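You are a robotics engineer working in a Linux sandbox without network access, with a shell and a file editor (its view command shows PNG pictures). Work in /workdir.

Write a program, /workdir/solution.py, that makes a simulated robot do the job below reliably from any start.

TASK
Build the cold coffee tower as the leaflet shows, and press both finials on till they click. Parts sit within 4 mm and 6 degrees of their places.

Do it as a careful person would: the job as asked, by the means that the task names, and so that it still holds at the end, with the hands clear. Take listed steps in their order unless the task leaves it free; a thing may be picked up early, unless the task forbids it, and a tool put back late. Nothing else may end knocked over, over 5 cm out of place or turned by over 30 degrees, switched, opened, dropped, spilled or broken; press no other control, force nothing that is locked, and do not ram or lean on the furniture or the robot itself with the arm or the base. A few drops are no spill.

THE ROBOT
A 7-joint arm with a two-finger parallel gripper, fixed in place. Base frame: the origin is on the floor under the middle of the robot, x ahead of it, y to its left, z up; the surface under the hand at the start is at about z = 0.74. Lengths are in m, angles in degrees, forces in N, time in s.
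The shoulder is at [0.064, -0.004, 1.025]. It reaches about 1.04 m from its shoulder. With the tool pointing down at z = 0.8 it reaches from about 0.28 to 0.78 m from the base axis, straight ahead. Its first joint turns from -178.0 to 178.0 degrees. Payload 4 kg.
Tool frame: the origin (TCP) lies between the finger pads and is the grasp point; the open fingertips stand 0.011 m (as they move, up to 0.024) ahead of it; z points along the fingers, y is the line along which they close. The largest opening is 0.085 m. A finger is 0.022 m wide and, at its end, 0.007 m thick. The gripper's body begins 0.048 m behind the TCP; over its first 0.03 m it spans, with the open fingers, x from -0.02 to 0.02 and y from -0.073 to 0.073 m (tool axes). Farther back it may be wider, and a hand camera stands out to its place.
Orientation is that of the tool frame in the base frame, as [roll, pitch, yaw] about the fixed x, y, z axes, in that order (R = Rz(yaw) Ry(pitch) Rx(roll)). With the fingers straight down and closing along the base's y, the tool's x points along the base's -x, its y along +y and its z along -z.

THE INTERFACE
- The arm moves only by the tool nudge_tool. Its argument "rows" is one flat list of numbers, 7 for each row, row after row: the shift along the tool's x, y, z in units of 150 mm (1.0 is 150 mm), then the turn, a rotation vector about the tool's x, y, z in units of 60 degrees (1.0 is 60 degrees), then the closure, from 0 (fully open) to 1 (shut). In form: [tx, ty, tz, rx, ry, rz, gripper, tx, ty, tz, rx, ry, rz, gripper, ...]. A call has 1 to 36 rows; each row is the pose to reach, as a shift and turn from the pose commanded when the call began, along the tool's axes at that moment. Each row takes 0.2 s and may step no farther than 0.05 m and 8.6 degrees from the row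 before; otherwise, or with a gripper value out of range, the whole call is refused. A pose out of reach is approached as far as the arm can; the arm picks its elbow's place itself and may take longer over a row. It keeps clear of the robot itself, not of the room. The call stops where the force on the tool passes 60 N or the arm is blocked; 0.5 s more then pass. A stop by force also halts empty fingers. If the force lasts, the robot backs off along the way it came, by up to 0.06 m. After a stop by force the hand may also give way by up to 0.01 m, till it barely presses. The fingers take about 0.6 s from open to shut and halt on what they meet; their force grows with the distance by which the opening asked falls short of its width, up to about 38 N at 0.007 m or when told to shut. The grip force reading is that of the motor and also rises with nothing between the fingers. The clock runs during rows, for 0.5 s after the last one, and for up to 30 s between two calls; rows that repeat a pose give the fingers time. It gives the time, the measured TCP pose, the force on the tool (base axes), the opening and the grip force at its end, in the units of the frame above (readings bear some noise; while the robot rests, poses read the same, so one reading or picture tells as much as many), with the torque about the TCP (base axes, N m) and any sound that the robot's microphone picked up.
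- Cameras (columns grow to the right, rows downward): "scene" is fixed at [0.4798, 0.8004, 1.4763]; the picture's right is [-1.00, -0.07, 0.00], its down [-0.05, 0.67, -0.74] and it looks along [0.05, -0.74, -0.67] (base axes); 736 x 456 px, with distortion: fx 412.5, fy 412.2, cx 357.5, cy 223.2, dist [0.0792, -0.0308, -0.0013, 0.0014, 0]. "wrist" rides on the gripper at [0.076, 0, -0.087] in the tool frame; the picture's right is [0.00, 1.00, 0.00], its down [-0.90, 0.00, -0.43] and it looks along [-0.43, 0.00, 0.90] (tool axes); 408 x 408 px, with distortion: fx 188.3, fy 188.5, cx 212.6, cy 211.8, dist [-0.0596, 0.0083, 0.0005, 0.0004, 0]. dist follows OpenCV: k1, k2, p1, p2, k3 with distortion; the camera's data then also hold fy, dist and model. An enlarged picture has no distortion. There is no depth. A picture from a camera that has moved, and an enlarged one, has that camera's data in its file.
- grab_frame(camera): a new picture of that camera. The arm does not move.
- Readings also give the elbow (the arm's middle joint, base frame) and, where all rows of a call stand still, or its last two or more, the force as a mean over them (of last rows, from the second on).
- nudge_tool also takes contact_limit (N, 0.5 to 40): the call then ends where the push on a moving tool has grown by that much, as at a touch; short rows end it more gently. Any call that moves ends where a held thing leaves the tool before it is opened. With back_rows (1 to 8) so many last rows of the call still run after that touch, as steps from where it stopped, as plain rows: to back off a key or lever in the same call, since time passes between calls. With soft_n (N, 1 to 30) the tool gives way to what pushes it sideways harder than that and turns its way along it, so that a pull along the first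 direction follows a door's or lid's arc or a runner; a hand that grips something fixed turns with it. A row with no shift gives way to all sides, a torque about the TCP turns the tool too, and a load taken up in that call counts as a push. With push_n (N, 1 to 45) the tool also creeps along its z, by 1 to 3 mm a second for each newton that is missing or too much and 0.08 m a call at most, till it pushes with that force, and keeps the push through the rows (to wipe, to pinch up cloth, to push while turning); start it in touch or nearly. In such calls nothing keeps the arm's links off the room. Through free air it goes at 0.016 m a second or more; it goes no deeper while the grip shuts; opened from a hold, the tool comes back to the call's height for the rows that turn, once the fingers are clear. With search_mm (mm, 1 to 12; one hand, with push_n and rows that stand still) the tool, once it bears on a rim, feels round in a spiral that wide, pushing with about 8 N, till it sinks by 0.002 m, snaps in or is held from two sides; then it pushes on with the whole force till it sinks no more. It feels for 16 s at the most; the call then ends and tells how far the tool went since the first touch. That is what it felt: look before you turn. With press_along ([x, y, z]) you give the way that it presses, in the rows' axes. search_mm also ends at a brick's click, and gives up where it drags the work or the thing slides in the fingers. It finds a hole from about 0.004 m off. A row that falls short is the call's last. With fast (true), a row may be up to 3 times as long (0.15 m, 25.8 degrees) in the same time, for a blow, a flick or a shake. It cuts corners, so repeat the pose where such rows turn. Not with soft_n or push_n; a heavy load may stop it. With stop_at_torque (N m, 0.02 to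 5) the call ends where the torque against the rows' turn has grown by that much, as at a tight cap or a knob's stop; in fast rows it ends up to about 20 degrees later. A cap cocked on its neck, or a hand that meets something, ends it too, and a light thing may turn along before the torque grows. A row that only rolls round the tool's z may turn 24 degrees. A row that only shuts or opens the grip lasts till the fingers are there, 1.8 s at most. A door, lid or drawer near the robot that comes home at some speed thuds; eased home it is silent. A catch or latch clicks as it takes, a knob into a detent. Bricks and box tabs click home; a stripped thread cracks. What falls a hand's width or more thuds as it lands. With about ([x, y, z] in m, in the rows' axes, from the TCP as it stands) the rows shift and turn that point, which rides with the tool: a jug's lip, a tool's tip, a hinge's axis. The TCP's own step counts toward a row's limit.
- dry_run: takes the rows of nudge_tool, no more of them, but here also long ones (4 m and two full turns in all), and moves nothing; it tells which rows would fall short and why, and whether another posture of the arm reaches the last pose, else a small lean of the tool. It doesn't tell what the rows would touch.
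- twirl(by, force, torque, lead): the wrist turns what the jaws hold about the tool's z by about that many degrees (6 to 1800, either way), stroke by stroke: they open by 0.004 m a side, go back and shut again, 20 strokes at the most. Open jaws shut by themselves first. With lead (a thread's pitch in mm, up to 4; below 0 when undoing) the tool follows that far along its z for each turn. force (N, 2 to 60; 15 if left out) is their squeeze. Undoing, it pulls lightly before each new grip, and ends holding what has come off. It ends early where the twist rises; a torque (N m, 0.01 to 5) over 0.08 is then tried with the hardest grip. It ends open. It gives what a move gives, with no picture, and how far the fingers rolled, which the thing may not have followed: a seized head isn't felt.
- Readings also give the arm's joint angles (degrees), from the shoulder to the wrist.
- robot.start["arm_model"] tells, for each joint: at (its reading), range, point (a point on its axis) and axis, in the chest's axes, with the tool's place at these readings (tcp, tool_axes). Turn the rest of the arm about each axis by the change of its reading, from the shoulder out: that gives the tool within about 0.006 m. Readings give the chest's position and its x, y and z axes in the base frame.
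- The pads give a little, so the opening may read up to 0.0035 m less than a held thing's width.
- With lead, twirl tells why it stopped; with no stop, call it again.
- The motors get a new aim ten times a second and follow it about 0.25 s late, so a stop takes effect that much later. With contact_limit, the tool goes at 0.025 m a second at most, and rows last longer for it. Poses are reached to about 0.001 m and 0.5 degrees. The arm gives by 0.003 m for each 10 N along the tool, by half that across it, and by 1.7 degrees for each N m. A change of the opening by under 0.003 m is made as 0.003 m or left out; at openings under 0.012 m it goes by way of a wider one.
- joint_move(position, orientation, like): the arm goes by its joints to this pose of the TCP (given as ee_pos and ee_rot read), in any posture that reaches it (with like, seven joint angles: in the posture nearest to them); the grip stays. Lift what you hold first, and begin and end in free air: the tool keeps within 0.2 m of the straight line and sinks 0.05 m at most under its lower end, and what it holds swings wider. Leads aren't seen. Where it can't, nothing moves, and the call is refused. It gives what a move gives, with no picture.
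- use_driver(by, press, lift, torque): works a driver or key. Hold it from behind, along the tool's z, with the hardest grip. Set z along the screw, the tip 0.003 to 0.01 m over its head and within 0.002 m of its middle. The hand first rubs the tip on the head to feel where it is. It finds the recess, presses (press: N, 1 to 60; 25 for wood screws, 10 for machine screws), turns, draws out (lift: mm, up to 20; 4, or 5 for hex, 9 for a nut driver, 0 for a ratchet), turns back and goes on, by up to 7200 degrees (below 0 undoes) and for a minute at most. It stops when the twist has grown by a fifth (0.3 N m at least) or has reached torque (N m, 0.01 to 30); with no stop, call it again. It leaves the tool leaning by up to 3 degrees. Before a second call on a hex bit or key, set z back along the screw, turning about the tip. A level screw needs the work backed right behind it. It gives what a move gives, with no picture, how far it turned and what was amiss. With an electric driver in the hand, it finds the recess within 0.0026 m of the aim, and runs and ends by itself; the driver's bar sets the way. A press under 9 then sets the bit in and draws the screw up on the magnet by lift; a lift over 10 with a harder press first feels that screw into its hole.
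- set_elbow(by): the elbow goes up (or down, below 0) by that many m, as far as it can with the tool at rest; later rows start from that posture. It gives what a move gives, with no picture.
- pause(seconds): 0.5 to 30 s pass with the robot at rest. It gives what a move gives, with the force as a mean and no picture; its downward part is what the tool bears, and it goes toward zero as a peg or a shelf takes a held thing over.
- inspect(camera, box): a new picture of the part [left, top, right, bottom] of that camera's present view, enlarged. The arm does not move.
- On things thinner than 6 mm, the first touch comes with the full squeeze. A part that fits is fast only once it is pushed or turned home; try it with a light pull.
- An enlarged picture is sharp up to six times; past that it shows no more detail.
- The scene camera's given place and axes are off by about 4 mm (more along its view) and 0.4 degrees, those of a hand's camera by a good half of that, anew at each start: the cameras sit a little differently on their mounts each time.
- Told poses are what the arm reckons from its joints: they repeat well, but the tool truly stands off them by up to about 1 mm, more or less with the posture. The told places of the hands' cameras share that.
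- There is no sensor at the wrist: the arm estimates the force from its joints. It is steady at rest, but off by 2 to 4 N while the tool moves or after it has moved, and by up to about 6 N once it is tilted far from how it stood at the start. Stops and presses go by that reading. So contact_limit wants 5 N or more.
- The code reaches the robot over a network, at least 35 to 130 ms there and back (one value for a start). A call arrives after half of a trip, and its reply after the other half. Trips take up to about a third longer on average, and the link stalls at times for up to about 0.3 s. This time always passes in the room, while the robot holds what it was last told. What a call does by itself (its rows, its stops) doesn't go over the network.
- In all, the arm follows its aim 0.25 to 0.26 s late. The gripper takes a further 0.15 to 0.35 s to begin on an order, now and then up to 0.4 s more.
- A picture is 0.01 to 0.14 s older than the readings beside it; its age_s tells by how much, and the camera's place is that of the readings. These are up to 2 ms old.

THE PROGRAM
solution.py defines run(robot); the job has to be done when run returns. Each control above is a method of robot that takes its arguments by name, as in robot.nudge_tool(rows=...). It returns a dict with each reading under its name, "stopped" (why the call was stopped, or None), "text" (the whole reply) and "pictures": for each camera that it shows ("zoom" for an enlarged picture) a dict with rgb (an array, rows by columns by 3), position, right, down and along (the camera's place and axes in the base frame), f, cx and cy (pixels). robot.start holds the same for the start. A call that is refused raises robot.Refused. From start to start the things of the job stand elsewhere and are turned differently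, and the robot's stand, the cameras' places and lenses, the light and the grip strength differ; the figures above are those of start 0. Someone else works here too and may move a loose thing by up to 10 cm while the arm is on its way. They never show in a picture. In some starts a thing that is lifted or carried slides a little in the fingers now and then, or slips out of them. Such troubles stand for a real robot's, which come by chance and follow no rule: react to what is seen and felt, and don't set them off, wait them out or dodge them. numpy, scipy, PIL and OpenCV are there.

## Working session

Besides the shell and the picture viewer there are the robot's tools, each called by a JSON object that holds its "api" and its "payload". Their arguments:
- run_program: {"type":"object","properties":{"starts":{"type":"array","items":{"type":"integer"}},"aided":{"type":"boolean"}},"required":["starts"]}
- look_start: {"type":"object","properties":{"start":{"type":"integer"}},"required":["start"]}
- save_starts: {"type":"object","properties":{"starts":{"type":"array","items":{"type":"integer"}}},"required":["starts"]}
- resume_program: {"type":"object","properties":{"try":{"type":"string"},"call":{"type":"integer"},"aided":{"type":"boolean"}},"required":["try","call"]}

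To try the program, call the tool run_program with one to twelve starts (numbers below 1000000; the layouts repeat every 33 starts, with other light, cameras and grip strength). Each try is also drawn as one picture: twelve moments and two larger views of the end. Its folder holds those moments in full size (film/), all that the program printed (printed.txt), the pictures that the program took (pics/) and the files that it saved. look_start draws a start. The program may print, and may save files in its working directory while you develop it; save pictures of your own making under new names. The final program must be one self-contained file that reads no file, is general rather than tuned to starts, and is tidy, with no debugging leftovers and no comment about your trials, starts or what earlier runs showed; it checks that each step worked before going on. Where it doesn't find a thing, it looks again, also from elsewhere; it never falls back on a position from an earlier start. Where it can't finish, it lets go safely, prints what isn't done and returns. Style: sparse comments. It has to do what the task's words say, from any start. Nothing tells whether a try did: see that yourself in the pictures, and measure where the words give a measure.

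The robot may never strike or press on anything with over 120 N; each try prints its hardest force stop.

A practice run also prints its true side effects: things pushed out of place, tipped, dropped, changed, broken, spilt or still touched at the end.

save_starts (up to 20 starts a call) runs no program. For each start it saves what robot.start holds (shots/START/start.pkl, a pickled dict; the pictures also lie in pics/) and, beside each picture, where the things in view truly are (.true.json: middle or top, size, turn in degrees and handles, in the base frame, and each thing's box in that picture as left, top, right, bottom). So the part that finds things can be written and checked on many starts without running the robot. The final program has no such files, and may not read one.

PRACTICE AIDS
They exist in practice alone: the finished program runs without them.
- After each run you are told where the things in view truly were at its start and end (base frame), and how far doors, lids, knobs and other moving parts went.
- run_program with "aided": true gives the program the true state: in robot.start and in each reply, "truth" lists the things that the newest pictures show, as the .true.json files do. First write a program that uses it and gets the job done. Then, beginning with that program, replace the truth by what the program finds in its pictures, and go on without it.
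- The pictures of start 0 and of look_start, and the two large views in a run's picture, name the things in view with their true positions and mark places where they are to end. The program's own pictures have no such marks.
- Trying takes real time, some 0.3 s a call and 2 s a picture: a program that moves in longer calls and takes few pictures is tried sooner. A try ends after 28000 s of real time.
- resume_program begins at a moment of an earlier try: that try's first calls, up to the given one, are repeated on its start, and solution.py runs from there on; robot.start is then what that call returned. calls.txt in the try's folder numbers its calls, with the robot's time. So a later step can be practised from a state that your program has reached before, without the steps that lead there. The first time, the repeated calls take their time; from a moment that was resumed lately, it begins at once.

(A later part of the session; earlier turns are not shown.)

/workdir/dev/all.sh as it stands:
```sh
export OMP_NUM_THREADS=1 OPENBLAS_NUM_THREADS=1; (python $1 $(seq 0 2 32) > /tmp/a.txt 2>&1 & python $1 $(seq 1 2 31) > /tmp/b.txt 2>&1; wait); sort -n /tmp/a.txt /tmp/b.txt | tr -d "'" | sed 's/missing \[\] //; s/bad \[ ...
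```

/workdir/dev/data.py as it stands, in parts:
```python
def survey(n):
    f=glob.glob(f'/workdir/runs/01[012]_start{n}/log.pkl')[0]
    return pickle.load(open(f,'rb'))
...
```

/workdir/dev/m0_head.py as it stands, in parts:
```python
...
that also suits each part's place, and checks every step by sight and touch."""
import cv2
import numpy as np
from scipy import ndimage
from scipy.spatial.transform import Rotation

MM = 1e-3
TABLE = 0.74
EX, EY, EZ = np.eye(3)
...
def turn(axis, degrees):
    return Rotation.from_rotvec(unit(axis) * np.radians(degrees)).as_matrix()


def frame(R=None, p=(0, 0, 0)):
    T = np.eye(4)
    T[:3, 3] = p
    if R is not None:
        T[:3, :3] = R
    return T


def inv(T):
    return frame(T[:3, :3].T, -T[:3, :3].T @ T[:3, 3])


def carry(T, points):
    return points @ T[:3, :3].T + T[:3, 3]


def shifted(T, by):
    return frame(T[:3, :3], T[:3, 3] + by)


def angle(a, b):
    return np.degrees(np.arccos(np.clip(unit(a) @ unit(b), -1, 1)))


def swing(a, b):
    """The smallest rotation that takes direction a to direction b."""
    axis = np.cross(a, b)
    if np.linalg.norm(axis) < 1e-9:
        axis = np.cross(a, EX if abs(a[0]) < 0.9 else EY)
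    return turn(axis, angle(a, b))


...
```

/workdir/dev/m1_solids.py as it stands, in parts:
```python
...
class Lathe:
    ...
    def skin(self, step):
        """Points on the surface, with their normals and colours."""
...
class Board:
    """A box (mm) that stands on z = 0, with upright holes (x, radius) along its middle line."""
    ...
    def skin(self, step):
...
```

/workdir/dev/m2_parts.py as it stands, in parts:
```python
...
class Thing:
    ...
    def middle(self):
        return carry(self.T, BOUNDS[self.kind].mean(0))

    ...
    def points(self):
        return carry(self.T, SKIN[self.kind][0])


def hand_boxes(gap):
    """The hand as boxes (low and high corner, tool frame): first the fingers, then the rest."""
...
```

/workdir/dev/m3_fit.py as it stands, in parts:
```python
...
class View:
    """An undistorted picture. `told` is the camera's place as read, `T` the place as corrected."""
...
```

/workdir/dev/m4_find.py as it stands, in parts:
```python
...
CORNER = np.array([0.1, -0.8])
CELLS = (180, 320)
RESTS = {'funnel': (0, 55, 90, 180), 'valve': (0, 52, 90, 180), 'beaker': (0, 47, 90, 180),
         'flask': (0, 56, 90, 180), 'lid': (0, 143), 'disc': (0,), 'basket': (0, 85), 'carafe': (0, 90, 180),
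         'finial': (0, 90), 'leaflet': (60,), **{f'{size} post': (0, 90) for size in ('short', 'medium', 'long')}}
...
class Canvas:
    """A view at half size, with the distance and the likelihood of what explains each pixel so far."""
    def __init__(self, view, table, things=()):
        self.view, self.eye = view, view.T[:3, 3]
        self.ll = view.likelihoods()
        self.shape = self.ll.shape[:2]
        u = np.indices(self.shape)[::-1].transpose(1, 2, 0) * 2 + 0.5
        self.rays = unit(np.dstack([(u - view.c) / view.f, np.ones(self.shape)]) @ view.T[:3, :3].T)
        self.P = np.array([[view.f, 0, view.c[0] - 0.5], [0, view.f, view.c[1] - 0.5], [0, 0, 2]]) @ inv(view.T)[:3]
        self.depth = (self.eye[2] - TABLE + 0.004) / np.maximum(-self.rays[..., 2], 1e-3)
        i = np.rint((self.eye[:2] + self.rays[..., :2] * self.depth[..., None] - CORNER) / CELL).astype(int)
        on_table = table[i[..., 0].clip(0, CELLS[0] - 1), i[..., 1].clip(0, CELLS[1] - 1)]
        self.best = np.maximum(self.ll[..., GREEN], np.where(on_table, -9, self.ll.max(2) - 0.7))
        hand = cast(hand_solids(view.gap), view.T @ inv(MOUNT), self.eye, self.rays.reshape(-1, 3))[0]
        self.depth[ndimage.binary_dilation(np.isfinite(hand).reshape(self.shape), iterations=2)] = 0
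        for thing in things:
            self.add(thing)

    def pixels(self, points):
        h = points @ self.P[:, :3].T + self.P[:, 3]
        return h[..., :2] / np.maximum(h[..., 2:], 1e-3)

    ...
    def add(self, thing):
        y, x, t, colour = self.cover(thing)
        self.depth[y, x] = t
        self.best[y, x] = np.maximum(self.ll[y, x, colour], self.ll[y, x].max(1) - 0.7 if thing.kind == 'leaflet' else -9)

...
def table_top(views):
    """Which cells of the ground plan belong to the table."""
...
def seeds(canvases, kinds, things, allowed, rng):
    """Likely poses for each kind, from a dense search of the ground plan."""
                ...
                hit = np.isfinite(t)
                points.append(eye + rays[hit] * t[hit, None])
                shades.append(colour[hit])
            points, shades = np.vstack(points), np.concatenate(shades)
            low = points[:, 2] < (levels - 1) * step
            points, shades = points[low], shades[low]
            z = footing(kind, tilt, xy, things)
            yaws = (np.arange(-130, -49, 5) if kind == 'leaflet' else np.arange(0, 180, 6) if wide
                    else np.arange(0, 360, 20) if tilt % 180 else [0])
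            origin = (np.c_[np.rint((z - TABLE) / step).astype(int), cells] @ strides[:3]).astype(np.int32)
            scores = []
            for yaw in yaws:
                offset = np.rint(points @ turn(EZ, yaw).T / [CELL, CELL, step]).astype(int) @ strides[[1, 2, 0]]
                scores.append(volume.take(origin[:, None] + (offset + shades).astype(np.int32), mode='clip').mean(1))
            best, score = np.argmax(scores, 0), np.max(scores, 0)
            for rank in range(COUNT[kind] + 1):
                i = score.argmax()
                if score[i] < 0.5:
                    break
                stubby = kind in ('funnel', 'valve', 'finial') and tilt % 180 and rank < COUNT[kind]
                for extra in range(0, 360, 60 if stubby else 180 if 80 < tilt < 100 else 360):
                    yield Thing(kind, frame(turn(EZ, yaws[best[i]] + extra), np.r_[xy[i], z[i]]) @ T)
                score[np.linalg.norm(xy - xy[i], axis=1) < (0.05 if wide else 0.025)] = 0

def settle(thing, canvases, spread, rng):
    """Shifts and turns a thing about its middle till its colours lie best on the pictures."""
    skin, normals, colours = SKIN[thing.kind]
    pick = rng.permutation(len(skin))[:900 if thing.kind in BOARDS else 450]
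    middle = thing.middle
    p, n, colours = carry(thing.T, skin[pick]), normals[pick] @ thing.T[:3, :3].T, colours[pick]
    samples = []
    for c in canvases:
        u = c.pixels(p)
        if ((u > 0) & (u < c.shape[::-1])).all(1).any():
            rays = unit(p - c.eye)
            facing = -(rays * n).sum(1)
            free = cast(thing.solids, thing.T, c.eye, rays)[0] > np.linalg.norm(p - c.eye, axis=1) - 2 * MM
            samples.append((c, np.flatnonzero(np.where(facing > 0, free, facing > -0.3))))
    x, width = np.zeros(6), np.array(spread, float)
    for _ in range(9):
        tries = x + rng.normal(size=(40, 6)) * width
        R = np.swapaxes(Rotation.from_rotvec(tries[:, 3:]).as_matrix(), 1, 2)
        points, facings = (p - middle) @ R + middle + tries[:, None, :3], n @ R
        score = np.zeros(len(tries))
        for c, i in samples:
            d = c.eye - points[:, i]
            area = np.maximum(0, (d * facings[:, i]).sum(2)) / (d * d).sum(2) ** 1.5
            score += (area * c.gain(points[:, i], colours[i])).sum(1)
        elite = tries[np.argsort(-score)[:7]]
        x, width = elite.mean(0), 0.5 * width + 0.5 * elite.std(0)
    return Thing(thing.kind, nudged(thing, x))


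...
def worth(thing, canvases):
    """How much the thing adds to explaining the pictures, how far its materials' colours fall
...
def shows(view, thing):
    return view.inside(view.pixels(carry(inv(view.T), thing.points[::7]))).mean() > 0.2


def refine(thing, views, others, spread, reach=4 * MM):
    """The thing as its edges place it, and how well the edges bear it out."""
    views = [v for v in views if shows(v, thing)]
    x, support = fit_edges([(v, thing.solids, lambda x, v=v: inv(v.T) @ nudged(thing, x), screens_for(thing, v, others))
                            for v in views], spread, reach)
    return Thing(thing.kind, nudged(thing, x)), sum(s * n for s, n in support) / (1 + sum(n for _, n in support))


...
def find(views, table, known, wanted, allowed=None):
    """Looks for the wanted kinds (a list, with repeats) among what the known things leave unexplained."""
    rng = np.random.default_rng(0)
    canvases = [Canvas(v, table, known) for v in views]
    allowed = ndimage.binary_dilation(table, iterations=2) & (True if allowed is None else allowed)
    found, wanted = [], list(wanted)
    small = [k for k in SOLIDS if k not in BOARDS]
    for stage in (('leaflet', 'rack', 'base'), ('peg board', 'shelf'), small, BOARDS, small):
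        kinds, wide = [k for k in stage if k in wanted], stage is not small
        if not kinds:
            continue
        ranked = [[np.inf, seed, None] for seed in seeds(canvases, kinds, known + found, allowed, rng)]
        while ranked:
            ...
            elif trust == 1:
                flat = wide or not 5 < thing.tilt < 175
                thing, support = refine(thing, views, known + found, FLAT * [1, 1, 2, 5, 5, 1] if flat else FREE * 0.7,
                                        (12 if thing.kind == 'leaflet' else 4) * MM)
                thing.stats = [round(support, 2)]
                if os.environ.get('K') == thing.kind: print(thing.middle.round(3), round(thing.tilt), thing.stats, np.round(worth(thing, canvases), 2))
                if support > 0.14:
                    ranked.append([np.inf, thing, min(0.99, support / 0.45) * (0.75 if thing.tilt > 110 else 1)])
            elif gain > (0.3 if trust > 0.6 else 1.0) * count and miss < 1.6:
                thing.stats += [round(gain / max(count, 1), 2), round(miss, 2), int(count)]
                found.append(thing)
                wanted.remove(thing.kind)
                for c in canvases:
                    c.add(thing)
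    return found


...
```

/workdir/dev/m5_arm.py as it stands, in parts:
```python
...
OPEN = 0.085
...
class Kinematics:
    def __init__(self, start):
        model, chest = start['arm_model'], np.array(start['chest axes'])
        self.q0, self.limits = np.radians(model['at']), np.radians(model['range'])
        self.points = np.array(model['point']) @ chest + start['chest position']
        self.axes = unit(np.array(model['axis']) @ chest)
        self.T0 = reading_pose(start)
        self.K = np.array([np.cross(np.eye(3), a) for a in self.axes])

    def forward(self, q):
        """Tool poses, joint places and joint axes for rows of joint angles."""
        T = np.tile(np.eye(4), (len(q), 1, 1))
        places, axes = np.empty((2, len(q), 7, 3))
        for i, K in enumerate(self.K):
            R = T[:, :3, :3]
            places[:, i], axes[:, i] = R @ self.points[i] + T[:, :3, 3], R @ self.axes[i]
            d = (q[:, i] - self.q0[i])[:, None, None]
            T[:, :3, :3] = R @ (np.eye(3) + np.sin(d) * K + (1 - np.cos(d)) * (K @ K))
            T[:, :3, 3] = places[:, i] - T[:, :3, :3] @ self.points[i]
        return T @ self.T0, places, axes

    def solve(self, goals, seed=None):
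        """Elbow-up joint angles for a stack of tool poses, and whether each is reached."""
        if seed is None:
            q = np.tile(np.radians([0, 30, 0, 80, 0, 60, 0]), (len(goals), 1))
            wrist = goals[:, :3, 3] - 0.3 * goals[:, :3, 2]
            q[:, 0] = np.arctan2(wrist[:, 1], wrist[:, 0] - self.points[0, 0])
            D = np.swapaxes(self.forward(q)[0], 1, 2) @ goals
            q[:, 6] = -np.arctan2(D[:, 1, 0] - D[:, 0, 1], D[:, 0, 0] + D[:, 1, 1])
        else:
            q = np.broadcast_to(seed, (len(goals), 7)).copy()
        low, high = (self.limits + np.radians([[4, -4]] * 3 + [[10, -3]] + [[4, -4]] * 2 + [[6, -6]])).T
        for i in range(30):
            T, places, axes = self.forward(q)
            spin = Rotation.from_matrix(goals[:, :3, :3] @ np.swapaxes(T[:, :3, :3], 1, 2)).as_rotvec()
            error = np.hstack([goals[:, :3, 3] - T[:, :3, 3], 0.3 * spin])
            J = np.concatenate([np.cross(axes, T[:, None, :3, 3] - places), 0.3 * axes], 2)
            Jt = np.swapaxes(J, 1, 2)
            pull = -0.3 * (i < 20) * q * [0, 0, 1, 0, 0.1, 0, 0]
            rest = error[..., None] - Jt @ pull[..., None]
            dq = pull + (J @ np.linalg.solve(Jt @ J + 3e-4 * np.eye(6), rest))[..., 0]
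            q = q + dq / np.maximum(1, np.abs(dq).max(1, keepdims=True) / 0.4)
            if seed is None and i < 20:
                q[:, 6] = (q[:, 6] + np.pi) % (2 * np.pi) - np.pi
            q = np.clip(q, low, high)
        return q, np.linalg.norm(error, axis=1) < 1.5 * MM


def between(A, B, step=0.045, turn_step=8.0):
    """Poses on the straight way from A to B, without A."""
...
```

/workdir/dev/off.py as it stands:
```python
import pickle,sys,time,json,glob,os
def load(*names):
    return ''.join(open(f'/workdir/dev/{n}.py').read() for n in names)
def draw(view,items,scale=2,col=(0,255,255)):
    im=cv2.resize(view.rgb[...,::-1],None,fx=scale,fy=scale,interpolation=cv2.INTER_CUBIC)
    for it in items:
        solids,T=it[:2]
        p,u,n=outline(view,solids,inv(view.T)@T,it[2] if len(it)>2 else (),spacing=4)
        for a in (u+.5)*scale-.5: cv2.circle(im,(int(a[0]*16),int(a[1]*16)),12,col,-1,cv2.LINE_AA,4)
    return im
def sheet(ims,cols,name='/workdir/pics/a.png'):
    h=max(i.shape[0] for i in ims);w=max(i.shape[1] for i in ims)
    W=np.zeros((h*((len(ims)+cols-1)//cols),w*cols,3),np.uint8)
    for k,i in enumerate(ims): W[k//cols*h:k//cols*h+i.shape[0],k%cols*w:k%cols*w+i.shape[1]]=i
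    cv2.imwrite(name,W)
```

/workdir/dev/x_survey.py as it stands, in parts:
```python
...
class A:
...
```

View /workdir/pics/a.png

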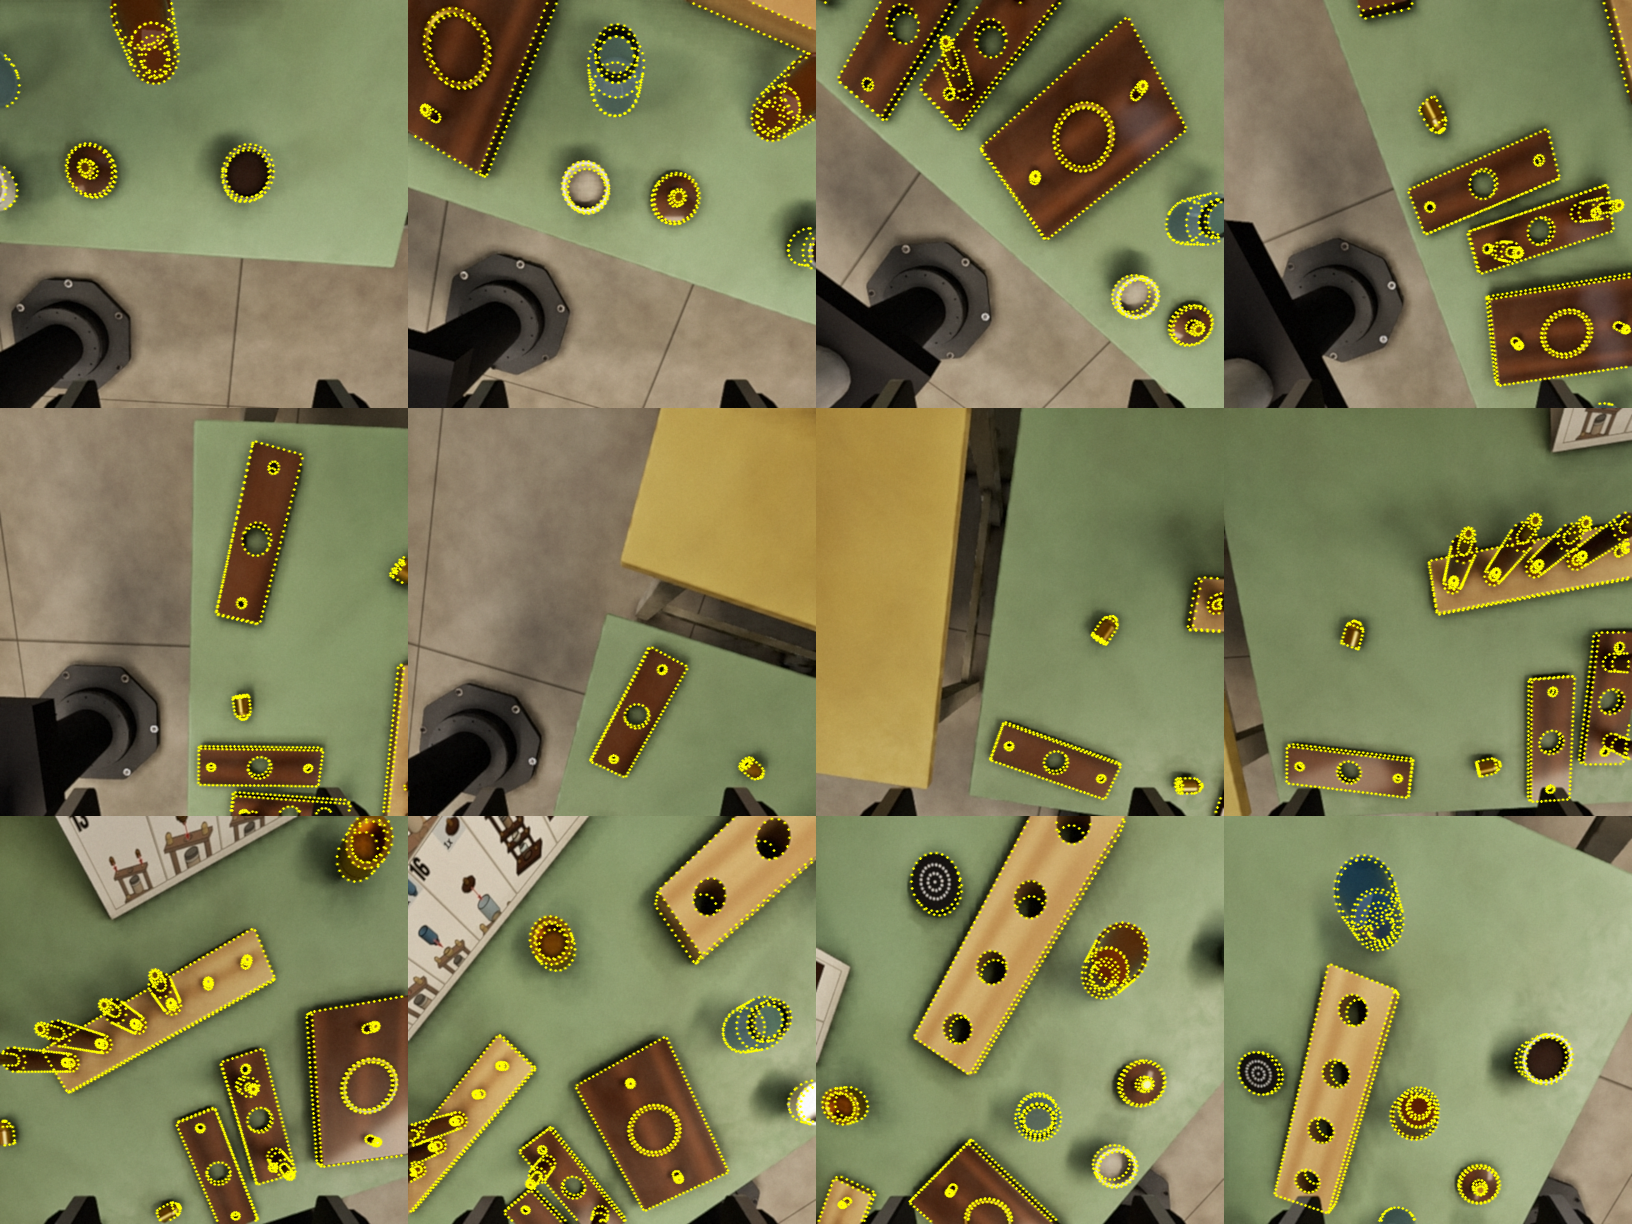

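```bash
cd /workdir; python - <<'E'
s=open('/workdir/dev/m4_find.py').read()
a=s.index("            best, score = np.argmax(scores, 0)");b=s.index("def settle")
s=s[:a]+'''            scores = np.array(scores)
            stubby = kind in ('funnel', 'valve', 'finial')
            for rank in range(COUNT[kind] + 1):
                spot = np.linalg.norm(xy - xy[scores.max(0).argmax()], axis=1) < (0.05 if wide else 0.025)
                local = scores * spot
                for _ in range(1 if wide or tilt % 180 == 0 else 8 if stubby and rank < COUNT[kind] else 2):
                    j, i = np.unravel_index(local.argmax(), local.shape)
                    if local[j, i] > 0.3:
                        yield Thing(kind, frame(turn(EZ, yaws[j]), np.r_[xy[i], z[i]]) @ T)
                    local[np.abs((yaws - yaws[j] + 180) % 360 - 180) < (30 if stubby else 90)] = 0
                scores[:, spot] = 0


'''+s[b:]
s=s.replace("if tilt % 180 else [0])","if tilt % 180 else np.zeros(1))")
s=s.replace("thing.points[::7]))).mean() > 0.2","thing.points[::7]))).sum() > 8")
s=s.replace("ndimage.binary_dilation(table, iterations=2)","ndimage.binary_dilation(table, iterations=3)")
open('/workdir/dev/m4_find.py','w').write(s)
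E
bash dev/all.sh dev/t_find.py
```

```text
0 18s worst 2.1 
1 19s worst 2.8 
2 19s worst 1.8 odd [(flask, 58)]
3 19s worst 2.8 odd [(finial, 0)]
4 18s worst 2.0 
5 19s worst 1.9 odd [(short post, 91)]
6 19s worst 1.7 
7 18s worst 2.3 
8 19s worst 1.7 odd [(beaker, 91), (short post, 90), (short post, 91)]
9 20s worst 1.7 odd [(flask, 58)]
10 19s worst 1.5 
11 18s worst 1.7 
12 19s worst 1.8 odd [(flask, 59), (short post, 89), (funnel, 58)]
13 20s worst 2.1 odd [(flask, 92), (funnel, 58)]
14 20s worst 1.5 missing [short post] bad [(short post, 293, 1, 0, [0.39, (2.41), (0.77), 319])] 
15 18s worst 2.1 odd [(short post, 71)]
16 18s worst 2.0 odd [(flask, 58)]
17 21s worst 1.1 missing [short post] bad [(short post, 223, 1, 0, [0.41, (2.19), (0.84), 350])] odd [(valve, 53), (finial, 0)]
18 19s worst 2.0 odd [(funnel, 52)]
19 20s worst 2.4 odd [(beaker, 90)]
20 20s worst 2.2 
21 19s worst 2.3 
22 18s worst 2.0 odd [(valve, 55)]
23 17s worst 1.6 
24 20s worst 3.1 odd [(flask, 58)]
25 18s worst 1.9 
26 19s worst 1.5 
27 19s worst 1.6 odd [(beaker, 90)]
28 18s worst 2.1 odd [(flask, 90)]
29 18s worst 1.9 
30 20s worst 1.9 odd [(flask, 91), (beaker, 89)]
31 17s worst 2.0 odd [(flask, 61)]
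32 19s worst 2.1 odd [(beaker, 91), (flask, 58)]
```

```bash
cd /workdir; cat > dev/t4.py <<'E'
exec(open('dev/t_find.py').read().split("def one")[0])
for n,c in ((14,[.266,.104,.74]),(17,[.202,.309,.74])):
    st,log=survey(n);E=pickle.load(open(f'/tmp/E{n}.pkl','rb'));V=[View(p,E) for t,T,r,p in log if t=='survey']
    F=[Thing(*f[:2]) for f in pickle.load(open(f'/tmp/found{n}.pkl','rb'))]
    table=table_top(V);C=[Canvas(v,table,F) for v in V];rng=np.random.default_rng(0)
    i=np.rint((np.array(c[:2])-CORNER)/CELL).astype(int);print(table[i[0]-6:i[0]+6,i[1]]*1)
    for s in seeds(C,['short post'],[f for f in F if f.kind!='peg board'],ndimage.binary_dilation(table,iterations=3),rng): print(s.middle.round(3),round(s.tilt),np.round(worth(s,C),2))
    t=Thing('short post',frame(p=c));print(worth(t,C));t=settle(t,C,FLAT*[1,1,0,0,0,1],rng);print(t.middle,worth(t,C));t,s=refine(t,V,F,FLAT);print(t.middle,s,worth(t,C))
E
python dev/t4.py
```

```text
[1 1 1 1 1 1 1 1 1 1 1 1]
[0.42  0.355 0.792] 0 [287.03   0.78 501.  ]
(np.float32(-47.399708), np.float64(0.8602250485567664), np.float64(259.0))
[0.26480998 0.10371261 0.78      ] (np.float32(-23.142315), np.float64(1.1875013108870176), np.float64(100.0))
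[0.26557153 0.10369162 0.77997711] 0.3584771597740415 (np.float32(-17.56657), np.float64(0.8499953974087938), np.float64(188.0))
[0 0 1 1 1 1 1 1 1 1 1 1]
[0.21 0.31 0.78] 0 [120.34   1.86 345.  ]
[0.19  0.295 0.751] 90 [-174.99    2.11  429.  ]
(np.float32(491.57614), np.float64(0.8462312211298247), np.float64(357.0))
[0.20218298 0.30888164 0.78      ] (np.float32(495.252), np.float64(0.8383665256736051), np.float64(357.0))
[0.20253854 0.3086323  0.77994007] 0.4311275654197711 (np.float32(500.9878), np.float64(0.8181394039303322), np.float64(360.0))
```

```bash
cd /workdir; cat > dev/t4.py <<'E'
exec(open('dev/t_find.py').read().split("def one")[0])
for n in range(33):
    print(n,[(T[:3,3].round(2).tolist()[:2],[float(a) for a in s]) for k,T,s in pickle.load(open(f'/tmp/found{n}.pkl','rb')) if k=='finial' and (s[0]<.3 or s[1]<3)],end='; ')
ims=[]
for n in (14,17,3):
    st,log=survey(n);E=pickle.load(open(f'/tmp/E{n}.pkl','rb'));V=[View(p,E) for t,T,r,p in log if t=='survey']
    F=[Thing(*f[:2]) for f in pickle.load(open(f'/tmp/found{n}.pkl','rb'))]
    f=min([f for f in F if f.kind=='finial'],key=lambda f:f.middle[0] if n!=3 else f.tilt)
    ims+=[draw(v,[(g.solids,g.T) for g in F if g.kind=='finial'],1) for v in sorted(V,key=lambda v:np.abs(v.pixels(carry(inv(v.T),f.middle))-204).max())[:2]]
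sheet(ims,3)
E
python dev/t4.py
```

```text
0 [([0.63, 0.47], [0.29, 3.87, 0.08, 378.0])]; 1 [([0.42, 0.66], [0.26, 3.85, 0.05, 234.0]), ([0.35, 0.61], [0.27, 3.98, 0.01, 176.0])]; 2 []; 3 [([0.25, 0.03], [0.14, 3.05, 0.56, 157.0])]; 4 [([0.45, 0.24], [0.27, 3.6, 0.29, 497.0]), ([0.63, 0.4], [0.28, 3.59, 1.22, 456.0])]; 5 []; 6 [([0.24, -0.01], [0.27, 3.11, 0.63, 188.0])]; 7 [([0.74, 0.39], [0.28, 3.86, 1.11, 312.0])]; 8 [([0.58, 0.16], [0.33, 0.4, 0.07, 51.0])]; 9 []; 10 [([0.5, 0.2], [0.29, 3.64, 0.18, 481.0])]; 11 []; 12 [([0.59, 0.46], [0.29, 3.71, 0.15, 464.0]), ([0.87, 0.35], [0.25, 3.93, 0.08, 394.0])]; 13 [([0.29, 0.32], [0.27, 3.57, 0.25, 388.0]), ([0.3, 0.44], [0.26, 3.61, 0.26, 250.0])]; 14 [([0.55, 0.43], [0.28, 3.44, 0.32, 511.0])]; 15 [([0.32, 0.37], [0.25, 3.85, 0.07, 389.0]), ([0.41, 0.45], [0.27, 3.56, 0.26, 367.0])]; 16 [([0.25, 0.2], [0.36, 1.57, 1.34, 209.0])]; 17 [([0.37, 0.35], [0.19, 3.59, 0.31, 343.0])]; 18 [([0.47, 0.28], [0.28, 3.83, 0.1, 565.0]), ([0.58, 0.45], [0.28, 4.0, 0.03, 472.0])]; 19 [([0.67, 0.3], [0.24, 3.89, 0.06, 343.0]), ([0.32, 0.49], [0.22, 3.75, 0.17, 284.0])]; 20 []; 21 []; 22 [([0.56, 0.35], [0.27, 3.83, 0.1, 455.0])]; 23 []; 24 []; 25 [([0.47, 0.58], [0.29, 3.7, 0.2, 297.0])]; 26 []; 27 [([0.3, 0.03], [0.27, 3.09, 0.43, 190.0])]; 28 [([0.48, 0.39], [0.29, 3.81, 0.11, 369.0])]; 29 []; 30 [([0.82, 0.3], [0.24, 3.4, 0.35, 381.0])]; 31 []; 32 []; 
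```

View /workdir/pics/a.png

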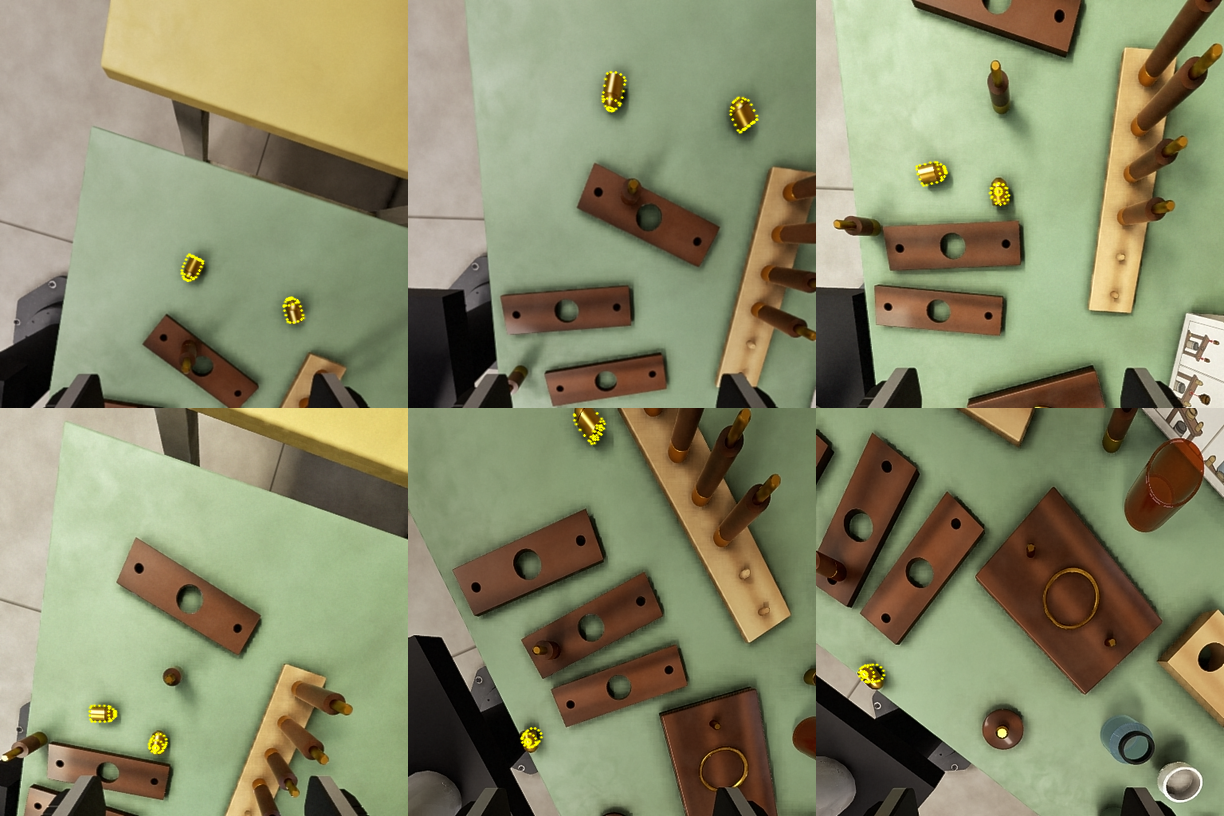

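```bash
cd /workdir; python - <<'E'
s=open('/workdir/dev/m4_find.py').read()
s=s.replace("""        self.best = np.maximum(self.ll[..., GREEN], np.where(on_table, -9, self.ll.max(2) - 0.7))
""","""        self.room = np.maximum(self.ll[..., ROOM].max(2), self.ll.max(2) - 2.5)
        self.best = np.where(on_table, self.ll[..., GREEN], self.room)
""")
s=s.replace("""np.maximum(self.ll[y, x, colour], self.ll[y, x].max(1) - 0.7 if thing.kind == 'leaflet' else -9)""","""np.maximum(self.ll[y, x, colour], self.ll[y, x].max(1) - 0.7 if thing.kind == 'leaflet' else -9)""")
s=s.replace("CELLS = (180, 320)\n","CELLS = (180, 320)\nROOM = [GREEN, PINE, WHITE, BLACK, GROUNDS, STEEL, PAPER]\n")
s=s.replace("elif gain > (0.3 if trust > 0.6 else 1.0) * count and miss < 1.6:","elif gain > max(100, 0.6 * count) and miss < 1.6:")
s=s.replace("self.room = np","room = np").replace("GREEN], self.room)","GREEN], room)")
open('/workdir/dev/m4_find.py','w').write(s)
E
bash dev/all.sh dev/t_find.py | grep -E "missing|bad|finial"; mkdir -p dev/found; cp /tmp/found*.pkl /tmp/E*.pkl dev/found/
```

```text
3 19s worst 2.8 odd [(finial, 0)]
17 21s worst 1.1 odd [(valve, 53), (finial, 0)]
```

```bash
cd /workdir; python - <<'E'
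import pickle,glob
st,log=pickle.load(open('runs/010_start0/log.pkl','rb'))
print(st['arm_model']['range'],st['arm_model']['point'],st['arm_model']['axis'])
print([ (r['joint angles'],r['elbow']) for t,T,r,p in log][5:8]); print(log[3][2]['text'][:900])
s=open('dev/m0_head.py').read()
s=s.replace("from scipy.spatial.transform","from scipy.spatial import cKDTree\nfrom scipy.spatial.transform")
open('dev/m0_head.py','w').write(s)
s=open('dev/m5_arm.py').read()
s=s.replace("""        low, high = (self.limits + np.radians([[4, -4]] * 3 + [[10, -3]] + [[4, -4]] * 2 + [[6, -6]])).T
""","""        low, high = (self.limits + np.radians([4, -4])).T
        low[[3, 5]] = np.radians([12, 10])
""")
open('dev/m5_arm.py','w').write(s)
E
cat > dev/m6_plan.py <<'E'
# ---------------------------------------------------------------- planning

# Where a part is gripped: width, lowest and highest point (mm).
BANDS = {'shelf': (56, 0, 12), 'short post': (22, 2, 50), 'medium post': (22, 2, 90), 'long post': (22, 2, 115),
         'carafe': (55.4, 5, 50), 'funnel': (51.2, 34, 52), 'beaker': (54, 16, 77), 'basket': (54.2, 45, 57),
         'disc': (54.8, 6, 15), 'finial': (22, 0, 21), 'valve': (45.2, 26, 48), 'flask': (58, 24, 80),
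         'lid': (18, 14, 27)}
LEANS = (0, 12, -12, 24, -24, 35, -35, 45, -45, 55, -55, 66, -66, 78, -78, 90, -90, 102, -102, 115, -115, 130, -130,
         145, -145, 160, -160, 180)
ALLOWANCE = np.array([0, 0.5, 1, 1] * 2 + [4] * 6) * MM
STAND_OFF = 0.09


def width_of(kind):
    return BANDS[kind][0] * MM


@cache
def cloud(kind):
    return np.vstack([s.skin(2.5 * MM)[0] for s in SOLIDS[kind]])


def corners(boxes):
    return np.vstack([np.where(pick, boxes[:, 0], boxes[:, 1]) for pick in np.ndindex(2, 2, 2)])


def box_gap(points, boxes, allowance=ALLOWANCE):
    """The least distance between points and boxes, up to 15 mm."""
    points = points[((points > boxes[:, 0].min(0) - 0.015) & (points < boxes[:, 1].max(0) + 0.015)).all(1)]
    d = np.maximum(np.maximum(boxes[:, 0] - points[:, None], points[:, None] - boxes[:, 1]), 0)
    return (np.sqrt((d * d).sum(2)) - allowance).min(initial=0.015)


@cache
def grasps(kind):
    """Ways to hold a part, best first: (cost, lean from its axis, the tool's pose in the part's frame)."""
    _, low, high = BANDS[kind]
    boxes = hand_boxes(width_of(kind))
    tip = boxes[0, 1, 2]
    flat = kind == 'shelf'
    xs = np.arange(-87, 88, 2) if flat else [0]
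    face = np.array([(x, 0, z) for x in xs for z in np.arange(low + 0.25, high, 0.5)]) * MM
    out = []
    for lean in LEANS[:7] if flat else LEANS:
        R = turn(EY, lean) @ np.diag([-1.0, 1, -1])
        for side in (0, 20, -20, 40, -40, 60, -60) if flat else (0, 4, -4, 8, -8):
            longest = 0
            for z in np.arange(high + 14, low - 14, -1.0) if abs(lean) <= 90 else np.arange(low - 14, high + 14, 1.0):
                G = frame(R, np.array([side, 0, z]) * MM - R[:, 2] * (tip - 0.011))
                p = carry(inv(G), face)
                touch = ((np.abs(p[:, 0]) < 0.0095) & (p[:, 2] < tip - 0.5 * MM) & (p[:, 2] > tip - 0.036)).sum()
                touch *= 0.05 if flat else 0.5
                if touch < max(5, longest + (0.7 if touch < 12 else 2.5)) or longest > 19:
                    continue
                longest = touch
                body = carry(inv(G), SKIN[kind][0])
                if box_gap(body, boxes[8:], 0) > 0.01 and box_gap(body, boxes[[2, 3, 6, 7]], 0) > 1.5 * MM:
                    if kind != 'lid' or box_gap(body[SKIN[kind][0][:, 2] < 0.0141], boxes, 0) > 1.5 * MM:
                        out.append((12 / touch + abs(side) / (50 if flat else 25) + (abs(lean) / 60) ** 2, lean, G))
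    return sorted(out, key=lambda g: g[0])


def turns_of(kind, T):
    """The poses that look like T, the part being turned about its axis."""
    if kind == 'shelf':
        return np.array([T, T @ frame(turn(EZ, 180))])
    level = np.degrees(np.arctan2(T[2, 1], T[2, 0])) if 10 < angle(T[:3, 2], EZ) < 170 else 0
    return np.array([T @ frame(turn(EZ, level + a)) for a in range(0, 360, 15)])


def backed(T, by):
    return T @ frame(p=[0, 0, -by])


class Room:
    """The obstacles, and the paths and postures that keep clear of them."""

    def __init__(self, kinematics, things):
        self.kinematics, self.things = kinematics, things
        self.points = np.vstack([t.points for t in things] + [np.zeros((1, 3))])
        self.tree = cKDTree(self.points)
        self.near = {}

    def around(self, centre):
        key = tuple(np.round(centre, 2))
        if key not in self.near:
            far = np.linalg.norm(self.points - centre, axis=1)
            fine = [carry(t.T, cloud(t.kind)) for t in self.things if np.linalg.norm(t.points - centre, axis=1).min() < 0.07]
            self.near[key] = np.vstack([self.points[(far > 0.06) & (far < 0.32)]]
                                       + [p[np.linalg.norm(p - centre, axis=1) < 0.07] for p in fine])
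        return self.near[key]

    def access(self, T, width, centre):
        """The hand's clearance when it grips at T, comes open along its axis and leaves upward,
        and the opening for that."""
        shut = hand_boxes(width)
        floor = (carry(T, corners(shut))[:, 2] - np.tile(2 * ALLOWANCE, 8)).min() - TABLE
        if floor < 1.2 * MM:
            return floor, OPEN
        points = carry(inv(T), self.around(centre))
        clear = box_gap(points, shut)
        high = points[points @ T[2, :3] > -0.02]
        for rise in (0.012, 0.025, 0.04, 0.06, 0.085) if clear > 0 and T[2, 2] > -0.99 else ():
            clear = min(clear, box_gap(high - rise * T[2, :3], shut))
        if clear < 1.2 * MM:
            return clear, OPEN
        for play in (14 * MM, 10 * MM, 7 * MM):
            boxes = hand_boxes(width + play)
            boxes[:, 0, 2] -= STAND_OFF
            wide = box_gap(points, boxes)
            if wide > min(clear - MM, 4 * MM):
                break
        return min(clear, wide, floor + 4 * MM), width + play

    def arm_clearance(self, places, T):
        s = np.linspace(0, 1, 8)[:, None, None]
        links = [(places[:, 1], places[:, 3]), (places[:, 3], places[:, 5]), (places[:, 5], T[:, :3, 3] - 0.2 * T[:, :3, 2])]
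        spine = np.vstack([a + s * (b - a) for a, b in links])
        clear = self.tree.query(spine, distance_upper_bound=0.12)[0]
        return np.minimum(clear, spine[..., 2] - TABLE).min(0) - 0.06

    def postures(self, poses):
        """Joint angles for tool poses, and a cost that is infinite where the arm can't go."""
        q, ok = self.kinematics.solve(poses)
        T, places, _ = self.kinematics.forward(q)
        d = np.degrees(q)
        strain = [(np.abs(d[:, 6]) - 145) / 20, (35 - d[:, 3]) / 20, (d[:, 3] - 132) / 10, (30 - d[:, 5]) / 15,
                  (d[:, 5] - 105) / 10, (np.abs(d[:, 4]) - 50) / 60, (np.abs(d[:, 2]) - 8) / 10]
        clear = self.arm_clearance(places, T)
        cost = (np.maximum(0, strain) ** 2).sum(0) + np.maximum(0, 0.04 - clear) / 0.03
        return q, np.where(ok & (clear > 0.012) & (self.self_clearance(T) > 0.02), cost, np.inf)

    def self_clearance(self, T):
        hand = np.einsum('nij,kj->nki', T[:, :3, :3], corners(hand_boxes(OPEN))) + T[:, None, :3, 3]
        return np.linalg.norm(hand[..., :2] - self.kinematics.points[0, :2], axis=2).min(1) - 0.075

    def clearances(self, q, gap, load):
        T, places, _ = self.kinematics.forward(q)
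        points = np.vstack([hand_points(round(gap, 2)), load])
        points = np.einsum('nij,kj->nki', T[:, :3, :3], points) + T[:, None, :3, 3]
        clear = np.minimum(self.tree.query(points, distance_upper_bound=0.05)[0], points[..., 2] - TABLE).min(1)
        return np.min([clear, self.arm_clearance(places, T), self.self_clearance(T)], 0)

    def route(self, A, qa, B, qb, gap, held=None):
        """Legs of tool poses from A to B that keep clear of everything, or None. A held thing
        (its pose given in the tool's frame) that is upright at both ends is kept so."""
        solve, forward = self.kinematics.solve, self.kinematics.forward
        load = held.points[::5] if held else np.zeros((0, 3))
        upright = held and max(angle((T @ held.T)[:3, 2], EZ) for T in (A, B)) < 10
        ends = self.clearances(np.array([qa, qb]), gap, load).clip(0, 0.03)
        ways = [(0, 0)] + [(z, r) for r in (9, 0.5, 0.38) for z in np.arange(min(A[2, 3], B[2, 3]) + 0.04, 1.36, 0.04)]
        for height, radius in ways:
            legs = []
            for T, q in ((A, qa), (B, qb)):
                r = np.hypot(*T[:2, 3])
                tops = [shifted(T, np.r_[T[:2, 3] * (min(r - pull, max(radius, 0.38)) / r - 1) * (height > 0),
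                                         max(0, height - T[2, 3])]) for pull in (0, 0.05, -0.05, 0.1, 0.17, 0.25, -0.12)]
                top = tops[solve(np.array(tops), q)[1].argmax()]
                poses = np.array([T] + between(T, top, 0.015))
                legs.append((poses, *solve(poses, q)))
            if not (legs[0][2][1:].all() and legs[1][2][1:].all()):
                continue
            q0, q1 = legs[0][1][-1], legs[1][1][-1]
            q = q0 + (q1 - q0) * np.linspace(0, 1, 3 + int(np.abs(q1 - q0).max() / 0.03))[:, None]
            poses = forward(q)[0]
            if upright:
                poses[:, :3, :3] = [swing((T @ held.T)[:3, 2], EZ) @ T[:3, :3] for T in poses]
                q, ok = solve(poses, q)
                if not ok.all() and held.kind == 'basket':
                    continue
                poses = forward(q)[0]
            q = np.vstack([legs[0][1], q, legs[1][1][::-1]])
            path = np.vstack([legs[0][0], poses, legs[1][0][::-1]])
            gone = np.r_[0, np.cumsum(np.linalg.norm(np.diff(path[:, :3, 3], axis=0), axis=1))]
            need = np.minimum(0.03, np.minimum(0.7 * ends[0] + 0.2 * np.maximum(0, gone - 0.05),
                                               0.7 * ends[1] + 0.2 * np.maximum(0, gone[-1] - gone - 0.05)))
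            if np.abs(np.diff(q, axis=0)).max() < 0.35 and (self.clearances(q, gap, load) >= need - MM).all():
                return [legs[0][0], poses, legs[1][0][::-1]]
        return None

    def buried(self, part):
        """The things that stand or lean on the part."""
        own = part.points
        tree = cKDTree(own[:, :2])
        out = []
        for thing in self.things:
            p = thing.points
            d, i = tree.query(p[:, :2], k=8, distance_upper_bound=3 * MM)
            over = np.isfinite(d) & (p[:, 2:] > own[i.clip(0, len(own) - 1), 2] + 4 * MM)
            if thing.kind in BANDS and over.any(1).sum() > 5 and thing.middle[2] > part.middle[2] + 3 * MM:
                out.append(thing)
        return out


@cache
def hand_points(gap):
    boxes = hand_boxes(gap)
    skins = [Board((b[1] - b[0]) / MM, BLACK, at=np.r_[b[:, :2].mean(0), b[0, 2]] / MM).skin(0.025)[0] for b in boxes]
    return np.vstack(skins + [corners(boxes)])


Plan = namedtuple('Plan', 'cost part grasp pick q_pick open_pick goal place q_place open_place')


def plan_move(room, part, goals, q_now, rise, bound=np.inf):
    """The best way to take the part and set it at one of the goals, coming down by `rise`."""
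    options, width = grasps(part.kind), width_of(part.kind)
    sides = [turns_of(part.kind, part.T), np.vstack([turns_of(part.kind, g) for g in goals])]
    centres = [[carry(T, EZ * BANDS[part.kind][2] * MM) for T in side] for side in sides]
    reach, best = {}, None
    for cost, lean, G in options:
        if cost >= bound:
            break
        if lean not in reach:
            reach[lean] = []
            for side, lift in zip(sides, (0.04, rise)):
                tools = side @ G
                raised = tools.copy()
                raised[:, 2, 3] += lift
                q, strain = room.postures(np.vstack([tools, raised, backed(tools, 0.035)]))
                q, strain = q.reshape(3, -1, 7), strain.reshape(3, -1).max(0)
                strain[np.ptp(q, axis=0).max(1) > 0.8] = np.inf
                reach[lean].append((q[0], strain + 0.5 * (1 + tools[:, 2, 2]) ** 2))
        (qa, a), (qb, b) = reach[lean]
        total = (cost + (a + 0.08 * np.abs(qa - q_now).max(1))[:, None] + b
                 + 0.08 * np.abs(qa[:, None] - qb).max(2))
        openings = [{}, {}]
        while total.min() < bound:
            i, j = np.unravel_index(total.argmin(), total.shape)
            pick, place = sides[0][i] @ G, sides[1][j] @ G
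            if i in openings[0] and j in openings[1]:
                q, ok = room.kinematics.solve(np.array([pick, place]), np.array([qa[i], qb[j]]))
                if ok.all():
                    bound = total[i, j]
                    best = Plan(bound, part, G, pick, q[0], openings[0][i], sides[1][j], place, q[1], openings[1][j])
                total[i, j] = np.inf
                continue
            side, k, T = (0, i, pick) if i not in openings[0] else (1, j, place)
            clear, openings[side][k] = room.access(T, width, centres[side][k])
            extra = np.inf if clear < 1.2 * MM else 2.5 * MM / clear - 0.16
            total[(k, slice(None)) if side == 0 else (slice(None), k)] += extra
    return best
E
sed -i 's/^import cv2$/from collections import namedtuple\nfrom functools import cache\n\nimport cv2/' dev/m0_head.py
cat > dev/t_plan.py <<'E'
exec(open('dev/off.py').read()); exec(load('m0_head','m1_solids','m2_parts','m4_colour','m3_fit','m5_arm','data','m4_find','m6_plan'))
STEPS=[('carafe',0,20,3),('medium post',-70,20,20),('medium post',70,20,20),('shelf',0,110,30),('funnel',0,96,26),('short post',-70,122,18),('short post',70,122,18),('shelf',0,172,30),('beaker',0,169,15),('basket',0,201,45),('disc',0,252,6),('long post',-70,184,18),('long post',70,184,18),('shelf',0,299,30),('finial',-70,311,18),('finial',70,311,18),('valve',0,285,26),('flask',0,319,14),('lid',0,392,7)]
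for n in map(int,sys.argv[1:]):
    st,log=survey(n);K=Kinematics(st);F=[Thing(*f[:2]) for f in pickle.load(open(f'dev/found/found{n}.pkl','rb'))]
    for f in F:
        if f.tilt<5: f.T[:3,:3]=swing(f.T[:3,2],EZ)@f.T[:3,:3]
    base=[f for f in F if f.kind=='base'][0];loose=[f for f in F if f.kind in BANDS];q=np.radians(log[-1][2]['joint angles']);T=K.forward(q[None])[0][0];out=[];t0=time.time();rows=0
    for kind,x,z,depth in STEPS:
        goal=base.T@frame(p=[x*MM,0,z*MM]);best=None;t1=time.time()
        for p in [p for p in loose if p.kind==kind]:
            room=Room(K,[f for f in F if f is not p])
            if room.buried(p): continue
            best=plan_move(room,p,[goal],q,depth*MM+.025,best.cost if best else np.inf) or best
        if best is None:
            p=[p for p in loose if p.kind==kind][0];out.append(f'NO {kind} {p.middle[:2].round(2)} t{p.tilt:.0f} {[b.kind for b in Room(K,[f for f in F if f is not p]).buried(p)]}')
        else:
            p=best.part;room=Room(K,F)
            S=[backed(best.pick,d) for d in(.09,.06,.035)];qs,ok=K.solve(np.array(S),best.q_pick);i=ok.argmax()
            r1=room.route(T,q,S[i],qs[i],best.open_pick)
            room=Room(K,[f for f in F if f is not p]);A=shifted(best.pick,EZ*.04);B=shifted(best.place,EZ*(depth*MM+.025));qq,ok=K.solve(np.array([A,B]),np.array([best.q_pick,best.q_place]))
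            r2=room.route(A,qq[0],B,qq[1],width_of(kind),Thing(kind,inv(best.grasp)))
            S=[backed(best.place,d) for d in(.09,.06,.035)];qs,ok=K.solve(np.array(S),best.q_place);i=ok.argmax();T,q=S[i],qs[i]
            lean=angle(best.grasp[:3,2],-EZ)*np.sign(best.grasp[2,0])
            if best.cost>4.2 or r1 is None or r2 is None or os.environ.get('V'): out.append(f'{kind} c{best.cost:.1f} l{lean:.0f}'+(' R1'if r1 is None else'')+(' R2'if r2 is None else'')+(f' {time.time()-t1:.1f}s' if os.environ.get('V') else ''))
        p.T=goal;loose.remove(p)
    print(n,f'{time.time()-t0:.0f}s','; '.join(out),flush=True)
E
export OMP_NUM_THREADS=1 OPENBLAS_NUM_THREADS=1; V=1 python dev/t_plan.py 0 9
```

```text
[[-175.0, 175.0], [-126.0, 126.0], [-175.0, 175.0], [2.0, 145.0], [-175.0, 175.0], [-117.0, 117.0], [-175.0, 175.0]] [[0.06, 0.0, -0.1284], [0.0638, -0.0038, 0.0], [0.1084, 0.0321, 0.2025], [0.1439, 0.0768, 0.4051], [0.2758, 0.2285, 0.3497], [0.3451, 0.3034, 0.3216], [0.3448, 0.3033, 0.1541]] [[0.0, 0.0, 1.0], [-0.7094, 0.7048, 0.0], [-0.1906, -0.1918, -0.9627], [-0.7315, 0.6817, 0.009], [-0.6555, -0.7068, 0.266], [-0.7333, 0.6799, -0.0002], [0.001, 0.0014, 1.0]]
[([-15.8, 18.3, 53.8, 90.9, -24.2, 78.4, 91.3], [0.19, -0.0448, 1.423]), ([-43.2, 40.6, 51.4, 57.8, -39.3, 93.4, 87.8], [0.2571, -0.196, 1.3409]), ([-23.4, 53.1, 65.2, 36.9, -49.7, 96.1, -12.0], [0.3682, -0.1441, 1.273])]
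time: 8.0
ee_pos: [0.3777, 0.0425, 1.0521]
ee_rot: [179.8, -9.1, 69.0]
ft_force: [0.1, 1.3, 0.2]
wrist_torque: [-0.09, -0.02, -0.11]
finger_gap: 0.0851
grasp_force: 0.1
joint angles: [23.3, -1.1, 23.8, 107.2, -8.5, 70.6, 72.1]
elbow: [0.0579, -0.0079, 1.446]
joints allow a turn about the tool's z of: [240.0, -100.0]
chest position: [0.0001, 0.0, 1.0248]
chest axes: [[1.0, 0.0, 0.0], [0.0, 1.0, 0.0], [0.0, 0.0, 1.0]]
0 65s carafe c0.8 l0 1.7s; medium post c0.7 l0 2.1s; medium post c0.7 l0 0.7s; shelf c1.6 l0 0.9s; funnel c1.3 l24 1.4s; short post c0.7 l0 0.9s; short post c0.7 l0 0.4s; shelf c1.7 l0 0.7s; beaker c0.8 l12 1.5s; basket c2.1 l0 10.7s; disc c2.8 l0 5.3s; long post c0.7 l0 1.0s; long post c0.7 l0 1.1s; shelf c1.7 l0 1.5s; finial c3.5 l45 6.5s; finial c3.3 l-35 2.6s; valve c1.2 l0 15.2s; flask c0.7 l0 4.6s; lid c1.7 l-12 5.7s
9 53s carafe c0.7 l0 0.4s; medium post c0.7 l0 0.6s; medium post c0.7 l0 0.3s; shelf c1.7 l0 0.9s; funnel c1.0 l0 0.9s; short post c0.8 l-12 1.0s; short post c0.7 l0 0.6s; shelf c2.1 l0 1.2s; beaker c0.7 l12 1.5s; basket c2.1 l0 8.3s; disc c3.1 l-24 7.7s; long post c0.7 l0 3.6s; long post c0.7 l0 0.3s; shelf c2.9 l-12 1.6s; finial c3.6 l55 5.7s; finial c3.7 l66 R2 6.5s; valve c1.2 l0 6.9s; flask c1.8 l-55 R2 4.2s; lid c1.4 l0 0.9s
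```

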